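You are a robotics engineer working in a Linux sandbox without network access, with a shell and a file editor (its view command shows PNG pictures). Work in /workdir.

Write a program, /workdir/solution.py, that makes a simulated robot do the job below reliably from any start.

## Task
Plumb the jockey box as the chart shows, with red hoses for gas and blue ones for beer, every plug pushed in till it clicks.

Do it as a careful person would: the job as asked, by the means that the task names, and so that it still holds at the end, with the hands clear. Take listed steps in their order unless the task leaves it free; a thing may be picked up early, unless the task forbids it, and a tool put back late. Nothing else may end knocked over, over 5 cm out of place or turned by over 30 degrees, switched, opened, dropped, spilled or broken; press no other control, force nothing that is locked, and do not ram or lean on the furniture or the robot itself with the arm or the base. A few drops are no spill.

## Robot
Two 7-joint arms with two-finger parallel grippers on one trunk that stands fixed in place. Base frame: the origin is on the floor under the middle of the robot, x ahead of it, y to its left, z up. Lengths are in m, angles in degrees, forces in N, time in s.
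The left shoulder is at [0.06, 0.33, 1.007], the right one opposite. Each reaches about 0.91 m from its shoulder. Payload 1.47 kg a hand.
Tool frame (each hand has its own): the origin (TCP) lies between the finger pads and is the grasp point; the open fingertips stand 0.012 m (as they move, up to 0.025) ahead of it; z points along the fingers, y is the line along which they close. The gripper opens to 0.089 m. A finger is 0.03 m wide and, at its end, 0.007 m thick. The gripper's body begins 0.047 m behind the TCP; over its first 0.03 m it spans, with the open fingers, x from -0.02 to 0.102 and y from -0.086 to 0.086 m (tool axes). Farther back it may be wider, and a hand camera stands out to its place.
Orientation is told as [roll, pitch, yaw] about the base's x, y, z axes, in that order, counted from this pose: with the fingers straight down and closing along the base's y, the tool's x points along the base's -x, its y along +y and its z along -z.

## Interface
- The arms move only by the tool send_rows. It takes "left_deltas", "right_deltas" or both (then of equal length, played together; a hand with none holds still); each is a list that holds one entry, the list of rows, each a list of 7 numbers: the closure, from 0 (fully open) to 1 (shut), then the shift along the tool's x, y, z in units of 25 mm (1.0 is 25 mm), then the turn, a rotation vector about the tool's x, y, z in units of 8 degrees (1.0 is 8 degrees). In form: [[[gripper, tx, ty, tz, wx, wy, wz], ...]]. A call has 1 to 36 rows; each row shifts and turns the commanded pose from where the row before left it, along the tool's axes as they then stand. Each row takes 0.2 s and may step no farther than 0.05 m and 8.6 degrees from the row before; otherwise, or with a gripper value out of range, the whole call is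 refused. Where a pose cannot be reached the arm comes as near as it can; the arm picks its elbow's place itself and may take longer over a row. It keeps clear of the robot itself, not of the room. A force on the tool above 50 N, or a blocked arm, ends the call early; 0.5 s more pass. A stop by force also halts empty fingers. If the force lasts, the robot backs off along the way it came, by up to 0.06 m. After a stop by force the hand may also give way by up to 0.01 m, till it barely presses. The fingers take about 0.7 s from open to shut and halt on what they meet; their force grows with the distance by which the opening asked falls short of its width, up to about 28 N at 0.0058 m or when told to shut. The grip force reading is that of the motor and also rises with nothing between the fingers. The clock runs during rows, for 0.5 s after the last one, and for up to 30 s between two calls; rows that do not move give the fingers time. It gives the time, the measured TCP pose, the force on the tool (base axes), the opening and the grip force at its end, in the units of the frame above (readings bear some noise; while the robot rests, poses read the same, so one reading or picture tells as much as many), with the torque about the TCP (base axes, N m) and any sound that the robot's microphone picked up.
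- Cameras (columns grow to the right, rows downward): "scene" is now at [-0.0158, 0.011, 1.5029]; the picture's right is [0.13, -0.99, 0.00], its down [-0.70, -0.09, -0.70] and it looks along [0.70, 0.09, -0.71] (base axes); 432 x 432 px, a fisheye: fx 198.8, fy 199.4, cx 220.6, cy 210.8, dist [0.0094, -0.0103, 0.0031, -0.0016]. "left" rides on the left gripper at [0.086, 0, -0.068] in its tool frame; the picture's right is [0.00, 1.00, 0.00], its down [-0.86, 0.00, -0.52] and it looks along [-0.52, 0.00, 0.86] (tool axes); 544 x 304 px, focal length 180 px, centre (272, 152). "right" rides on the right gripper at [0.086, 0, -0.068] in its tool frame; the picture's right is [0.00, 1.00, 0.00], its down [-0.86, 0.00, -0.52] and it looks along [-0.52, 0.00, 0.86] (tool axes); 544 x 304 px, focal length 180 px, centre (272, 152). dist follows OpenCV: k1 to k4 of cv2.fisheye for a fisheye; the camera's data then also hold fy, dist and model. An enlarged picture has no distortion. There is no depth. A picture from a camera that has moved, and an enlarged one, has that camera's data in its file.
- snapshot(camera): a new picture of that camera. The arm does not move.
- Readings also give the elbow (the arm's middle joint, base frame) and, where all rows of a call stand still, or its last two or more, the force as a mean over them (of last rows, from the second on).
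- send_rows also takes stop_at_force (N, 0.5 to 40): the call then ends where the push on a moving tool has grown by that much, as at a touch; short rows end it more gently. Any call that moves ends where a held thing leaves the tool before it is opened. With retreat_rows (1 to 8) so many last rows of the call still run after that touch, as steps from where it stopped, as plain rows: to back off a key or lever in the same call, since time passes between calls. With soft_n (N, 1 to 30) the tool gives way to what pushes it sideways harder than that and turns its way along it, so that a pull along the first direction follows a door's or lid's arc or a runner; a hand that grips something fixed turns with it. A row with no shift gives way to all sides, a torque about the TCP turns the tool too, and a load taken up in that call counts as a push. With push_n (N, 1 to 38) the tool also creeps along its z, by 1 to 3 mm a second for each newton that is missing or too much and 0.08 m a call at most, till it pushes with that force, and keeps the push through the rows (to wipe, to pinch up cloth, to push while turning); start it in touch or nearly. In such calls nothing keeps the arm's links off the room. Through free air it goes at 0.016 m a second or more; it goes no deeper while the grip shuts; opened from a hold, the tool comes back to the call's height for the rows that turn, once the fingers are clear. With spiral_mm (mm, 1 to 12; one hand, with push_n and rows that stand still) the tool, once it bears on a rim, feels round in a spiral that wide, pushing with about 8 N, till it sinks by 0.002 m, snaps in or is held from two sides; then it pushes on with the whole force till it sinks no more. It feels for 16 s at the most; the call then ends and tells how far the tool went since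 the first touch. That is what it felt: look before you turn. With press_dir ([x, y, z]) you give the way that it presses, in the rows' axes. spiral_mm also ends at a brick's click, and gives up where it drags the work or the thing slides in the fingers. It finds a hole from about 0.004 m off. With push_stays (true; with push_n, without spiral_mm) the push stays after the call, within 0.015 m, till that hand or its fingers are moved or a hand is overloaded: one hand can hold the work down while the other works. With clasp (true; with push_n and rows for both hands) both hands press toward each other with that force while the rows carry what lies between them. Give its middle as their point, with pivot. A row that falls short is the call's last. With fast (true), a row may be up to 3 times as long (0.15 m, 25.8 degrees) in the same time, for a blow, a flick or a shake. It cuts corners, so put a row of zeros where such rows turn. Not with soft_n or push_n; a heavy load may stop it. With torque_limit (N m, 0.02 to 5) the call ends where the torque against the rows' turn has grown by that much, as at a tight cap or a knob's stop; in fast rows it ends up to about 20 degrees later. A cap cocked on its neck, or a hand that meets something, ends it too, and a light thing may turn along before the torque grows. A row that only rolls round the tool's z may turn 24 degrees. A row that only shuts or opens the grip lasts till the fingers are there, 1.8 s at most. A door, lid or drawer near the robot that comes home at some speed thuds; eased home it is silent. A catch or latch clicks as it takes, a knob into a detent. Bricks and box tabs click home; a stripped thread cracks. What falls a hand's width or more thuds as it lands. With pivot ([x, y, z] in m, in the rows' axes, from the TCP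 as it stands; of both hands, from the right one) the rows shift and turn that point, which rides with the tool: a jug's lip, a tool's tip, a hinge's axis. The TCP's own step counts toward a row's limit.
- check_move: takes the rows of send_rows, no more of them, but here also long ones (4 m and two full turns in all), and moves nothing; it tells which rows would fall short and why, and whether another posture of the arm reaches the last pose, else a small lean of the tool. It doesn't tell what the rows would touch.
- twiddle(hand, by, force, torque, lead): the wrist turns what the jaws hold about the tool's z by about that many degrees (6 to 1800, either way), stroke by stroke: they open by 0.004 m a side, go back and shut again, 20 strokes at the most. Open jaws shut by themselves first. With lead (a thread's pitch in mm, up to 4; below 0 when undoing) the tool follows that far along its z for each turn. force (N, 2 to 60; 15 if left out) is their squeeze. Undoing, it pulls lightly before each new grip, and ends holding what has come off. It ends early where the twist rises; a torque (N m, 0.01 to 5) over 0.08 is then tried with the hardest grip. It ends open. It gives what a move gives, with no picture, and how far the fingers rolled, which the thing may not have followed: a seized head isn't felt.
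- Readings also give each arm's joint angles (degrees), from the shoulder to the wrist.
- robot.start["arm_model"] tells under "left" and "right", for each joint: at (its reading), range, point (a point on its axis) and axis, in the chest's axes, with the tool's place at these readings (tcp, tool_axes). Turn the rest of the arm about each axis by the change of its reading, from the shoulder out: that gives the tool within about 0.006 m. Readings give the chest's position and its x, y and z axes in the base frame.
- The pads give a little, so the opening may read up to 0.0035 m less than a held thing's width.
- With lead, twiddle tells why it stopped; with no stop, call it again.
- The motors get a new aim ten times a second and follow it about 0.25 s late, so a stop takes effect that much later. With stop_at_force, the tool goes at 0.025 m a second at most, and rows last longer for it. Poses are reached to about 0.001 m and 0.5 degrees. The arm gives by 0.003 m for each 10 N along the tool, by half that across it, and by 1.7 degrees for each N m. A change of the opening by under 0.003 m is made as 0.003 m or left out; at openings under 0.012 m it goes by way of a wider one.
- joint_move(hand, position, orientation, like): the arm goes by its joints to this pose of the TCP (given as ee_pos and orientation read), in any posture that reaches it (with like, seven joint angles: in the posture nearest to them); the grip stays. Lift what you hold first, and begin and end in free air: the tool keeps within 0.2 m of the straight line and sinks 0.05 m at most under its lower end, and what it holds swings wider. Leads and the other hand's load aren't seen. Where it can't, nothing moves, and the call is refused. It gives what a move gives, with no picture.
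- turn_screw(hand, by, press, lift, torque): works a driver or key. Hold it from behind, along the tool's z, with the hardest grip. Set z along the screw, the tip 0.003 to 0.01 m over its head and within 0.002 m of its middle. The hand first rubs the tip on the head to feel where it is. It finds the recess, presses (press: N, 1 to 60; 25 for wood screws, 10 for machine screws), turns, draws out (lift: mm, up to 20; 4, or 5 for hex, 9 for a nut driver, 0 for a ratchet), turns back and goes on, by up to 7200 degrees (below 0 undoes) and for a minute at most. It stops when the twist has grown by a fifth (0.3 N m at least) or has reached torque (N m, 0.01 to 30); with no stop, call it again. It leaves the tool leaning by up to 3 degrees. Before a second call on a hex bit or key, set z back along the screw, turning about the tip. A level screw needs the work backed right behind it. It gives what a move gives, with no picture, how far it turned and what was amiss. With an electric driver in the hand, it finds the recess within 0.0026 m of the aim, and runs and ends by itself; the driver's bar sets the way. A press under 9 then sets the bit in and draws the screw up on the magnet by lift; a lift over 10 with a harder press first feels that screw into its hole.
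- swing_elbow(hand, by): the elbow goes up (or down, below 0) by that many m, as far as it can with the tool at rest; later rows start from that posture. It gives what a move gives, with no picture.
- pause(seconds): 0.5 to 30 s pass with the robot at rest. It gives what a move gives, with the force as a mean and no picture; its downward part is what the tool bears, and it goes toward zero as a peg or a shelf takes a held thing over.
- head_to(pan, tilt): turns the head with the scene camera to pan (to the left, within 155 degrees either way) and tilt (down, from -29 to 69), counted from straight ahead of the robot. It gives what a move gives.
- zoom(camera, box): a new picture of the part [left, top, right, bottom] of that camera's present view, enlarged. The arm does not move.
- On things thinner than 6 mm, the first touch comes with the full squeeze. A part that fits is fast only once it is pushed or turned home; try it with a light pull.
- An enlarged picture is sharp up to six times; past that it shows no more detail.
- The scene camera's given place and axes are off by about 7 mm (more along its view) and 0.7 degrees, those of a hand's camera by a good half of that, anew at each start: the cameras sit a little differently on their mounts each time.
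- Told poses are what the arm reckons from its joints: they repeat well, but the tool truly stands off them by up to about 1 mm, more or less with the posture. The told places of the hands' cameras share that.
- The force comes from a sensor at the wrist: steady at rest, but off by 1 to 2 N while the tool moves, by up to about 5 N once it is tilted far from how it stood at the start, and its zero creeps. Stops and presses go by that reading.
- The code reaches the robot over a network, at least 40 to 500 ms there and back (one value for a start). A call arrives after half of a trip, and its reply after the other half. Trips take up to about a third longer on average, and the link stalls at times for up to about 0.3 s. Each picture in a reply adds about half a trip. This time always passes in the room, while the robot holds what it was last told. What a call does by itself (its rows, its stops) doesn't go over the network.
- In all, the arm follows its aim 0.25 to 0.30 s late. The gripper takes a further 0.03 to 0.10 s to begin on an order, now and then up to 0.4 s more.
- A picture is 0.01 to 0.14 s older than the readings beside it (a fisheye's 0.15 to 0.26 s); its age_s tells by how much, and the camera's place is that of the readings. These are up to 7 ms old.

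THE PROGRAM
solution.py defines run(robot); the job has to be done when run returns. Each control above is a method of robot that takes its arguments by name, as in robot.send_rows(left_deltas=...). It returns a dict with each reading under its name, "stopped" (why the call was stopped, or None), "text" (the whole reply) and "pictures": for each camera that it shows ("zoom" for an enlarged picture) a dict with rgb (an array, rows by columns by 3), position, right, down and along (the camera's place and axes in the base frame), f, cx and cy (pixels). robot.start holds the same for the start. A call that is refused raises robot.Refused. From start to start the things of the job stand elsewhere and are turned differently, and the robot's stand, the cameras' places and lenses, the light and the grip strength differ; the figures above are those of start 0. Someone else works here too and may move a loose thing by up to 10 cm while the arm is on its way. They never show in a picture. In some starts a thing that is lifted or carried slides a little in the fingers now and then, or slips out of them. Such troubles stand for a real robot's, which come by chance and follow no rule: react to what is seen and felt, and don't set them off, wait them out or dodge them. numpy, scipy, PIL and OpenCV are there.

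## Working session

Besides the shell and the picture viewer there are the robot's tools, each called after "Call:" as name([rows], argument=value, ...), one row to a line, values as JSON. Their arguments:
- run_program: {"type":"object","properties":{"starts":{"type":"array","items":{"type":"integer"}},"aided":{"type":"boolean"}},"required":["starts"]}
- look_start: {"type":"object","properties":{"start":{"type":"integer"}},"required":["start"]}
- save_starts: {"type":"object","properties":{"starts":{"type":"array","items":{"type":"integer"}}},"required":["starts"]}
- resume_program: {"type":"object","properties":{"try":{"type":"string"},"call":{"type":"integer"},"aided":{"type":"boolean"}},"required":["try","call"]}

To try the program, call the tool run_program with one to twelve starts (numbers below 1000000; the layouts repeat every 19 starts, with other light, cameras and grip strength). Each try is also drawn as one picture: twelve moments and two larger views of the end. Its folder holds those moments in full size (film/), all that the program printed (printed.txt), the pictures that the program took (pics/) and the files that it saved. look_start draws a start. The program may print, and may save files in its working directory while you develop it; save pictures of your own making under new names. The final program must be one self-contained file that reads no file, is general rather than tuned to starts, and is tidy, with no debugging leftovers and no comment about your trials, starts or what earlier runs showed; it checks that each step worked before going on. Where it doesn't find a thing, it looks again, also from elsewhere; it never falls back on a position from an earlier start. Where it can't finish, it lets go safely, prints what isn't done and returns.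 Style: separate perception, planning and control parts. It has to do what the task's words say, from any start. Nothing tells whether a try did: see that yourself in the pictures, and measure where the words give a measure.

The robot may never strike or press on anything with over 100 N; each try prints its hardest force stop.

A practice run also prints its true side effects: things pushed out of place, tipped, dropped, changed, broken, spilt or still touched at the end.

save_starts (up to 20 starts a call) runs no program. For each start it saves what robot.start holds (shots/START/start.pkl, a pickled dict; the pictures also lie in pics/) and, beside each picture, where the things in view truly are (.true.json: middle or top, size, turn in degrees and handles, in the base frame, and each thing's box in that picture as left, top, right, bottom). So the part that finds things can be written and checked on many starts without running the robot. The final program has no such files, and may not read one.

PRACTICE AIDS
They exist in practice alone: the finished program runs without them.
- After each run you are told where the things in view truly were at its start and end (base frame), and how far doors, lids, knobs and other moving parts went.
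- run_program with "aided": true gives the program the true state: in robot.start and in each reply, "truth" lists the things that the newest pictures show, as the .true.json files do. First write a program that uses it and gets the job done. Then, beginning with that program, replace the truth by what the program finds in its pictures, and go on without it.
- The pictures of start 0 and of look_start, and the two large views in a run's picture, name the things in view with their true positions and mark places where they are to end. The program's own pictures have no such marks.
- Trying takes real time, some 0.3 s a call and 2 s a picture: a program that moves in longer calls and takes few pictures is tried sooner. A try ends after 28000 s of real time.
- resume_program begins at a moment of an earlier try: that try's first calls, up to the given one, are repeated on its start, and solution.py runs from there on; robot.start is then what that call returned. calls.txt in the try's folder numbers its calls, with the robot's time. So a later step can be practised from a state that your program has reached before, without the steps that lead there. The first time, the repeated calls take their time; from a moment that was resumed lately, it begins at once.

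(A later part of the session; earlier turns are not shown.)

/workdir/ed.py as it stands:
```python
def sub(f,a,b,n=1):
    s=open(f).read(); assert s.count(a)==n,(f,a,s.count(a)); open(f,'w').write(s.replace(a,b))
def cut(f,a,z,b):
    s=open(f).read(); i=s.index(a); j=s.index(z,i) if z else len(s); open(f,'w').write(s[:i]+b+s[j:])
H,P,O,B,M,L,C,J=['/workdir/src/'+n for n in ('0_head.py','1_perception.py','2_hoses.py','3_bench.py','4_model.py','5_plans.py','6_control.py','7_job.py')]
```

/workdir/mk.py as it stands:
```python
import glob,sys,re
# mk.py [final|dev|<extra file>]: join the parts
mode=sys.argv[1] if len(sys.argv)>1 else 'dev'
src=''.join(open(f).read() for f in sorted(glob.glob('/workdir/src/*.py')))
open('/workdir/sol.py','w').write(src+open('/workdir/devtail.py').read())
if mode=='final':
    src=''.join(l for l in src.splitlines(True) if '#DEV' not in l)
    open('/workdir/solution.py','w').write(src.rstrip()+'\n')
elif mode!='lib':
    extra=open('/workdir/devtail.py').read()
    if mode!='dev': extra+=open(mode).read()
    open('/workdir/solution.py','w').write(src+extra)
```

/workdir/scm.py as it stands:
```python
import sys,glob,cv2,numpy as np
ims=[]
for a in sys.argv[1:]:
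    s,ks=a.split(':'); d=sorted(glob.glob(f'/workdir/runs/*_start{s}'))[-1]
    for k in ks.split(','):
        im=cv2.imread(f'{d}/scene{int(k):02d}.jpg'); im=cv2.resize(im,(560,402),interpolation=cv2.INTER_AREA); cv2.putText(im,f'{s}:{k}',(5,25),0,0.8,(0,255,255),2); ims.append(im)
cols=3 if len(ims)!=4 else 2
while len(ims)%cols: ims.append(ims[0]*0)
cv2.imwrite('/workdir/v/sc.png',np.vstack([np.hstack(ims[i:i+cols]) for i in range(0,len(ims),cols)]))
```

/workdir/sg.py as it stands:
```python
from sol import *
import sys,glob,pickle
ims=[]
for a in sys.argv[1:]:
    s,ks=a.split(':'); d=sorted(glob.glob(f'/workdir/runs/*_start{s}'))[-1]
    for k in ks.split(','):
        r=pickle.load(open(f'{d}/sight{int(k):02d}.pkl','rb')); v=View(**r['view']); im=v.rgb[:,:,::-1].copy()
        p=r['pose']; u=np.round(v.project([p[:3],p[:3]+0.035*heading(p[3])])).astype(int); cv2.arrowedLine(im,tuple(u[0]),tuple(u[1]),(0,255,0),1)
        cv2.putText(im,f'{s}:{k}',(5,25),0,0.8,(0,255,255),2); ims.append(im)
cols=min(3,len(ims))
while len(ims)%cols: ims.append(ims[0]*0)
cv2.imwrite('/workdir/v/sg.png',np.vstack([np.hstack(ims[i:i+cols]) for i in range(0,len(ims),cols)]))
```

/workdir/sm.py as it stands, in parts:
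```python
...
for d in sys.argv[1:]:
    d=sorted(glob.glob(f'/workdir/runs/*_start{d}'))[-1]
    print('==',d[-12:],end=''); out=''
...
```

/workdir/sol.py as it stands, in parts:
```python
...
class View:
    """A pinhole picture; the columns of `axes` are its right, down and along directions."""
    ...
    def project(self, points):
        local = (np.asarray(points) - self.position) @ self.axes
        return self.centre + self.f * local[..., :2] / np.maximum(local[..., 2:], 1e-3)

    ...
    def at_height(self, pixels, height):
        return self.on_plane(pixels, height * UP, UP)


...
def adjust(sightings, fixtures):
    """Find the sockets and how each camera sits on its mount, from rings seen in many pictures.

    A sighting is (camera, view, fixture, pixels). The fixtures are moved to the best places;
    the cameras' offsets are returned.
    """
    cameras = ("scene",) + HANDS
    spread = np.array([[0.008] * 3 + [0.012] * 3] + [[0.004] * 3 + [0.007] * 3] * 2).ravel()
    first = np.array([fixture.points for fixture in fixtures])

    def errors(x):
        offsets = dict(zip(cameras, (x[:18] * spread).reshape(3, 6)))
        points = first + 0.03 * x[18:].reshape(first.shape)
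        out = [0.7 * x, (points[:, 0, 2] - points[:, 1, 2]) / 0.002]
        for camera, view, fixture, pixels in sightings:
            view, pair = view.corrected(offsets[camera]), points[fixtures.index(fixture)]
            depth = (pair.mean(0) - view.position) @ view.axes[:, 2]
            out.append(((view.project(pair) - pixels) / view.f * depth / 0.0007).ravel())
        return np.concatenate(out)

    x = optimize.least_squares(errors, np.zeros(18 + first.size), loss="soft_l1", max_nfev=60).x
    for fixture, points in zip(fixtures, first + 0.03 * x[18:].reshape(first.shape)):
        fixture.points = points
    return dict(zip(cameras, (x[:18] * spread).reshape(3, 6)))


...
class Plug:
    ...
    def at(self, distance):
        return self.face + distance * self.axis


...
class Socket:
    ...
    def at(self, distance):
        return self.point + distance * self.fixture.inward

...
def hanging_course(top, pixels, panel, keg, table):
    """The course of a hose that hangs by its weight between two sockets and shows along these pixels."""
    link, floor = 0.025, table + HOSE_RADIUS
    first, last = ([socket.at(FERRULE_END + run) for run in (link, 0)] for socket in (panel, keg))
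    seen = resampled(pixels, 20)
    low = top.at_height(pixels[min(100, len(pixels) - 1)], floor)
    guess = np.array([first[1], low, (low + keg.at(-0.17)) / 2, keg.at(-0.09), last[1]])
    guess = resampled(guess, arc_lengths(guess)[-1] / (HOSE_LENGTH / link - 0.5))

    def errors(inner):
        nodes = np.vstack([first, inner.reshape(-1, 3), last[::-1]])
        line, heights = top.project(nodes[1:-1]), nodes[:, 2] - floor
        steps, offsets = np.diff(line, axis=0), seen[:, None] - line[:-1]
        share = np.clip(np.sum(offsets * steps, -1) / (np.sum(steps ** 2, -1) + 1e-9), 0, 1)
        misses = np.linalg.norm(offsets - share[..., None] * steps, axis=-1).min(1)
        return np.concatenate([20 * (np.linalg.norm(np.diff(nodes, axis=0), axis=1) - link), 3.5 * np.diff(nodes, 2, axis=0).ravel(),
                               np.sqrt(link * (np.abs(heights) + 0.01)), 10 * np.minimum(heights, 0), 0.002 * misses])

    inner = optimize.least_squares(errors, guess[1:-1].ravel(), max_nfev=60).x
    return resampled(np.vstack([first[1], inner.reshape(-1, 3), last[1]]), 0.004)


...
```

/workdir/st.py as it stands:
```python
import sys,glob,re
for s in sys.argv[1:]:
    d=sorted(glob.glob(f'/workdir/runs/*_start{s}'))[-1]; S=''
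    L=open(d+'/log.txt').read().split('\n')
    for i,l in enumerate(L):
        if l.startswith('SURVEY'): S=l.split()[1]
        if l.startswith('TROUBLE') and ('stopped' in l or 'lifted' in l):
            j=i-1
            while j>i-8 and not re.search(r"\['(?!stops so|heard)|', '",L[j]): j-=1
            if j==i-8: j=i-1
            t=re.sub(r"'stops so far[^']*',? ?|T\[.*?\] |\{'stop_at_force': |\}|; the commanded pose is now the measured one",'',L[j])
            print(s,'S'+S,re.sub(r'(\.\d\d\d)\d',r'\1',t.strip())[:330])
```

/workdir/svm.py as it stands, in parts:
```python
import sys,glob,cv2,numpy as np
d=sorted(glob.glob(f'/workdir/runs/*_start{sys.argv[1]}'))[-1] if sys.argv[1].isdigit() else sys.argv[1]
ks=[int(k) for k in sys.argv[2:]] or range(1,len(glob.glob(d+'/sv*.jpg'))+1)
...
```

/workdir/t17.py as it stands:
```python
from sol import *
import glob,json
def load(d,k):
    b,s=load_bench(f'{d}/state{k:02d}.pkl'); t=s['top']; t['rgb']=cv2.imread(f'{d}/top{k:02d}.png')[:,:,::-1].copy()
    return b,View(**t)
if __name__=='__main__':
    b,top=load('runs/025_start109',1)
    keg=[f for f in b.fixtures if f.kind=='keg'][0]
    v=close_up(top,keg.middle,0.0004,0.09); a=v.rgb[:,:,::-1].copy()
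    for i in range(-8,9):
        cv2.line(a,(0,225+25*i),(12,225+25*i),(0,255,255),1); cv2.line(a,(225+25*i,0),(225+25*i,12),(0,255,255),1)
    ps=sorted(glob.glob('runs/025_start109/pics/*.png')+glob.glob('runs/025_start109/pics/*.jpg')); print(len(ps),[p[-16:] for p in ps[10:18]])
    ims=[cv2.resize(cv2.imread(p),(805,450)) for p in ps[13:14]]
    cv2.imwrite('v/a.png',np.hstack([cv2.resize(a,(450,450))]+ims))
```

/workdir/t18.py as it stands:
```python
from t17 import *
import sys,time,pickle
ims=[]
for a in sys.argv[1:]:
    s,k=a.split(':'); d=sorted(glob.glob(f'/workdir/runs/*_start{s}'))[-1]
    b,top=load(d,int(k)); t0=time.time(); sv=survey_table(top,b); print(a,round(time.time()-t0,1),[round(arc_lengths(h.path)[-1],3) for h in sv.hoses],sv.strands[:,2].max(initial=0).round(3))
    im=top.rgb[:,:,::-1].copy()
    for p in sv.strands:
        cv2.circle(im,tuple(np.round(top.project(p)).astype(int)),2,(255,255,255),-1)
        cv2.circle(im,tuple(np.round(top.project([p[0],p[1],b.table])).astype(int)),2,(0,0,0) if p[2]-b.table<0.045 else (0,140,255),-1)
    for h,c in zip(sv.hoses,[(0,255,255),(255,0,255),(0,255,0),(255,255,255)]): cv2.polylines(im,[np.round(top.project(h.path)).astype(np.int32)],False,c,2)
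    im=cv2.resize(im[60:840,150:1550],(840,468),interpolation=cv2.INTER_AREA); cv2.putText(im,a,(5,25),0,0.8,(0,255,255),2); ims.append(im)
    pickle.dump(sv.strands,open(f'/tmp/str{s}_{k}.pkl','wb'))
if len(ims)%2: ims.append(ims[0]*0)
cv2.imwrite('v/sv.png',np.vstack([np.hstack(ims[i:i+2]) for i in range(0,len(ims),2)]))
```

```bash
cd /workdir && python - <<'E'
from ed import *
sub(O,'''        return np.concatenate([20 * (np.linalg.norm(np.diff(nodes, axis=0), axis=1) - link), 3.5 * np.diff(nodes, 2, axis=0).ravel(),
                               np.sqrt(link * (np.abs(heights) + 0.01)), 10 * np.minimum(heights, 0), 0.002 * misses])''',
'''        return np.concatenate([50 * (np.linalg.norm(np.diff(nodes, axis=0), axis=1) - link), 9 * np.diff(nodes, 2, axis=0).ravel(),
                               np.sqrt(link * (np.abs(heights) + 0.01)), 10 * np.minimum(heights, 0), 0.005 * misses])''')
sub(O,'max_nfev=60).x\n    return resampled','max_nfev=120).x\n    return resampled')
sub(O,'''    low = top.at_height(pixels[min(100, len(pixels) - 1)], floor)
    guess = np.array([first[1], low, (low + keg.at(-0.17)) / 2, keg.at(-0.09), last[1]])''','''    outermost = top.at_height(pixels[min(90, len(pixels) - 1)], floor + 0.08)
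    guess = np.array([first[1], outermost, (outermost + keg.at(-0.17)) / 2, keg.at(-0.09), last[1]])''')
E
python mk.py lib; python t18.py 78:4 83:4 89:5 93:14; cp v/sv.png v/sv0.png; python - <<'E'
from sol import *
import pickle
S=pickle.load(open('/tmp/str89_5.pkl','rb')); ims=[]
for v in pickle.load(open('runs/027_start89/side.pkl','rb')):
    v=View(**v); im=cv2.resize(v.rgb[:,:,::-1],None,fx=2,fy=2,interpolation=cv2.INTER_CUBIC)
    for p in S[::3]: cv2.circle(im,tuple(np.round(2*v.project(p)).astype(int)),2,(0,255,255),-1)
    ims.append(im[:468,124:964])
cv2.imwrite('v/sv.png',np.vstack([cv2.imread('v/sv0.png'),np.hstack(ims)]))
E
```

```text
78:4 1.7 [np.float64(0.65)] 0.998
83:4 1.3 [np.float64(0.648)] 1.008Traceback (most recent call last):
  File "/workdir/t18.py", line 6, in <module>
    b,top=load(d,int(k)); t0=time.time(); sv=survey_table(top,b); print(a,round(time.time()-t0,1),[round(arc_lengths(h.path)[-1],3) for h in sv.hoses],sv.strands[:,2].max(initial=0).round(3))
          ~~~~^^^^^^^^^^
  File "/workdir/t17.py", line 4, in load
    b,s=load_bench(f'{d}/state{k:02d}.pkl'); t=s['top']; t['rgb']=cv2.imread(f'{d}/top{k:02d}.png')[:,:,::-1].copy()
        ~~~~~~~~~~^^^^^^^^^^^^^^^^^^^^^^^^^
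  File "/workdir/sol.py", line 1834, in load_bench
    s=_pk.load(open(path,'rb'))
               ~~~~^^^^^^^^^^^
FileNotFoundError: [Errno 2] No such file or directory: '/workdir/runs/027_start89/state05.pkl'
```

View /workdir/v/sv.png

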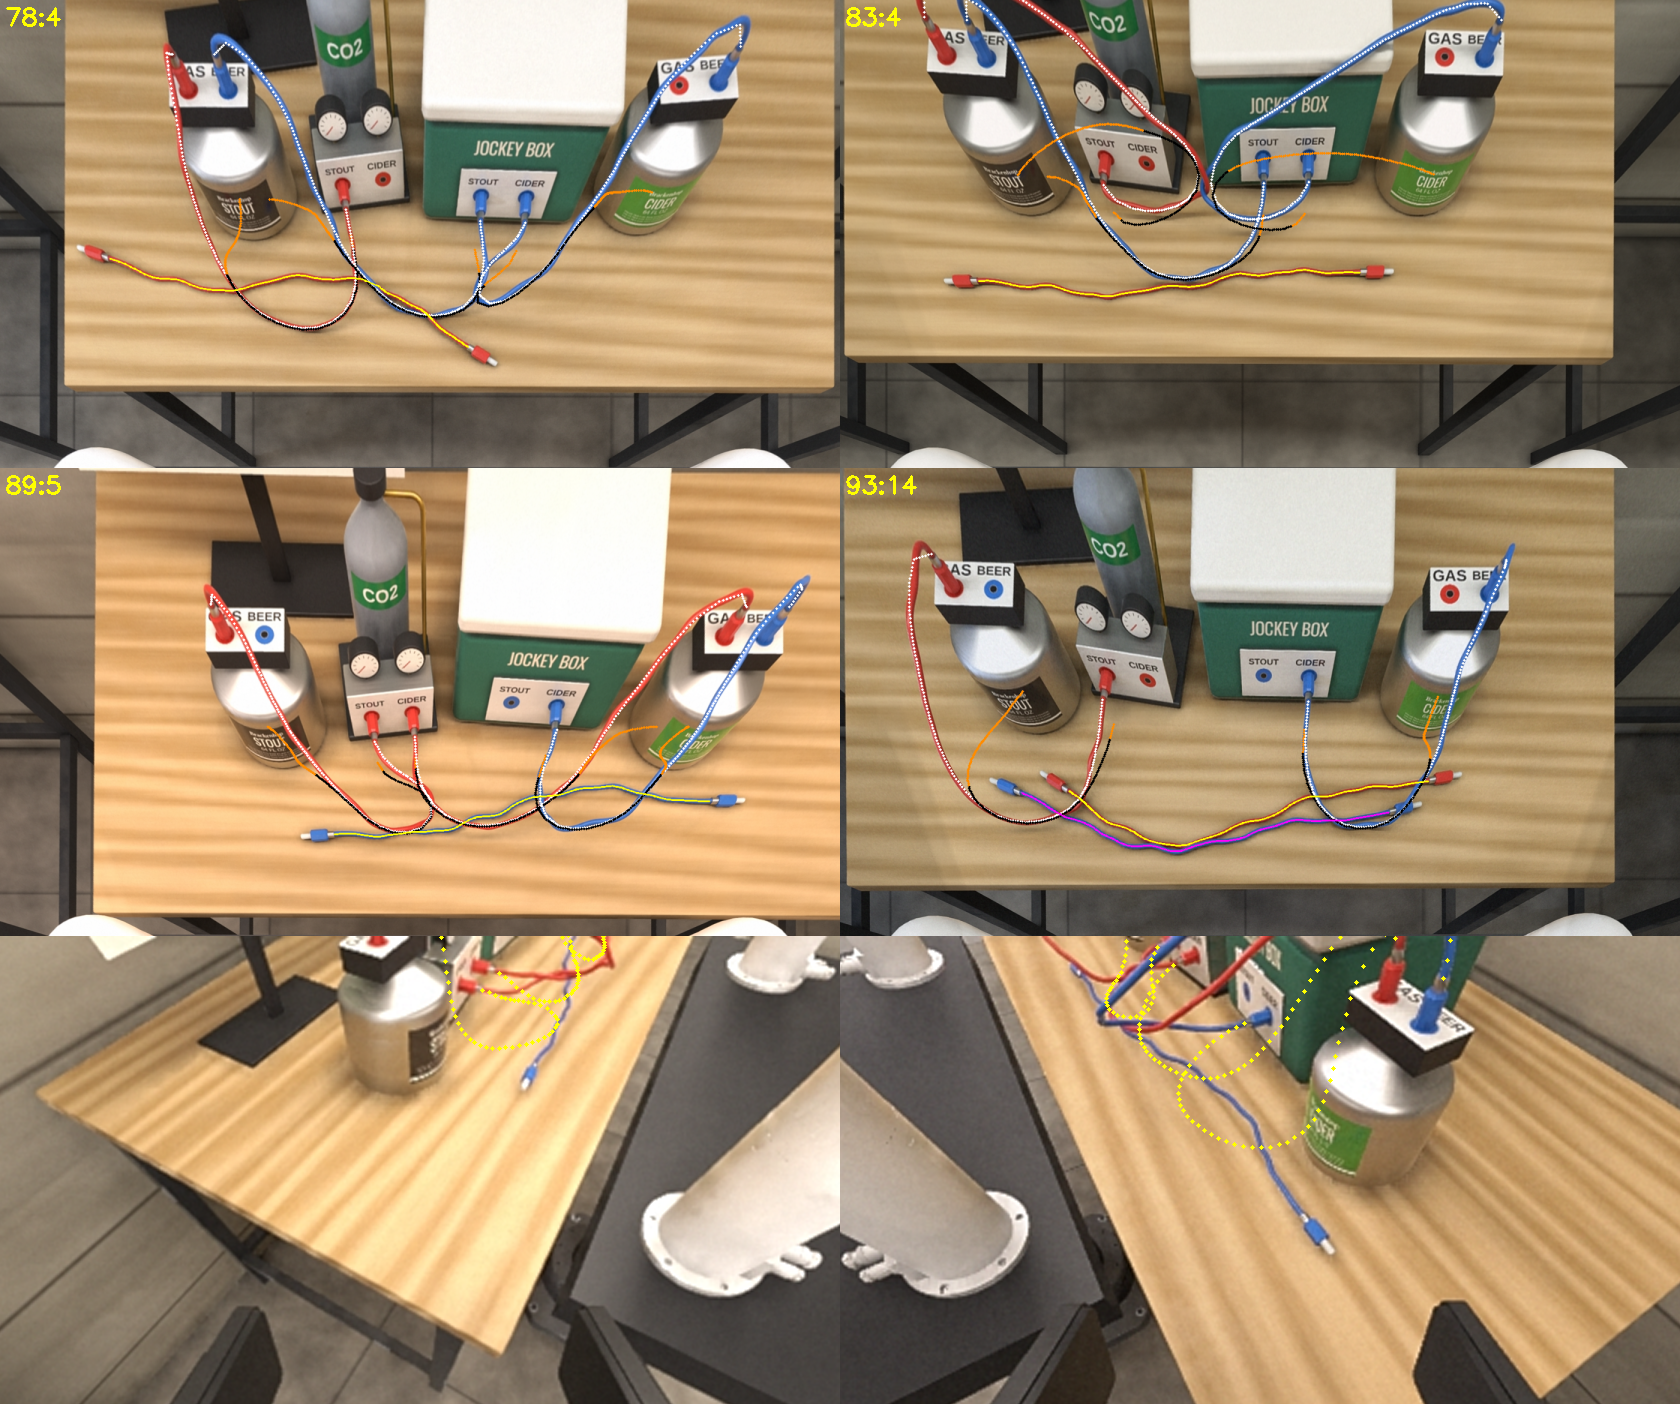

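```bash
cd /workdir && cat > rd.py <<'E'
import glob
def rd(s):
    "START (latest run) or RUN/START"
    r,_,s=s.rpartition('/')
    return sorted(glob.glob(f'/workdir/runs/{r.zfill(3) if r else "*"}_start{s}'))[-1]
E
sed -i "s#sorted(glob.glob(f'/workdir/runs/\*_start{s}'))\[-1\]#rd(s)#; s#sorted(glob.glob(f'/workdir/runs/\*_start{d}'))\[-1\]#rd(d)#; s#sorted(glob.glob(f'/workdir/runs/\*_start{sys.argv\[1\]}'))\[-1\] if sys.argv\[1\].isdigit() else sys.argv\[1\]#rd(sys.argv[1])#; 1i from rd import rd" t18.py sg.py sm.py st.py svm.py scm.py; sed -i "s#str{s}_{k}#str{s[-2:]}_{k}#" t18.py
python t18.py 23/83:4 23/89:5; cp v/sv.png v/sv0.png; python - <<'E'
from sol import *
import pickle
S=pickle.load(open('/tmp/str89_5.pkl','rb')); ims=[]
for v in pickle.load(open('runs/027_start89/side.pkl','rb')):
    v=View(**v); im=cv2.resize(v.rgb[:,:,::-1],None,fx=2,fy=2,interpolation=cv2.INTER_CUBIC)
    for p in S[::3]: cv2.circle(im,tuple(np.round(2*v.project(p)).astype(int)),2,(0,255,255),-1)
    ims.append(im[:230,124:964])
cv2.imwrite('v/sv.png',np.vstack([cv2.imread('v/sv0.png'),np.hstack(ims)]))
E
```

```text
23/83:4 1.4 [np.float64(0.648)] 1.008
23/89:5 1.2 [np.float64(0.648)] 1.015
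```

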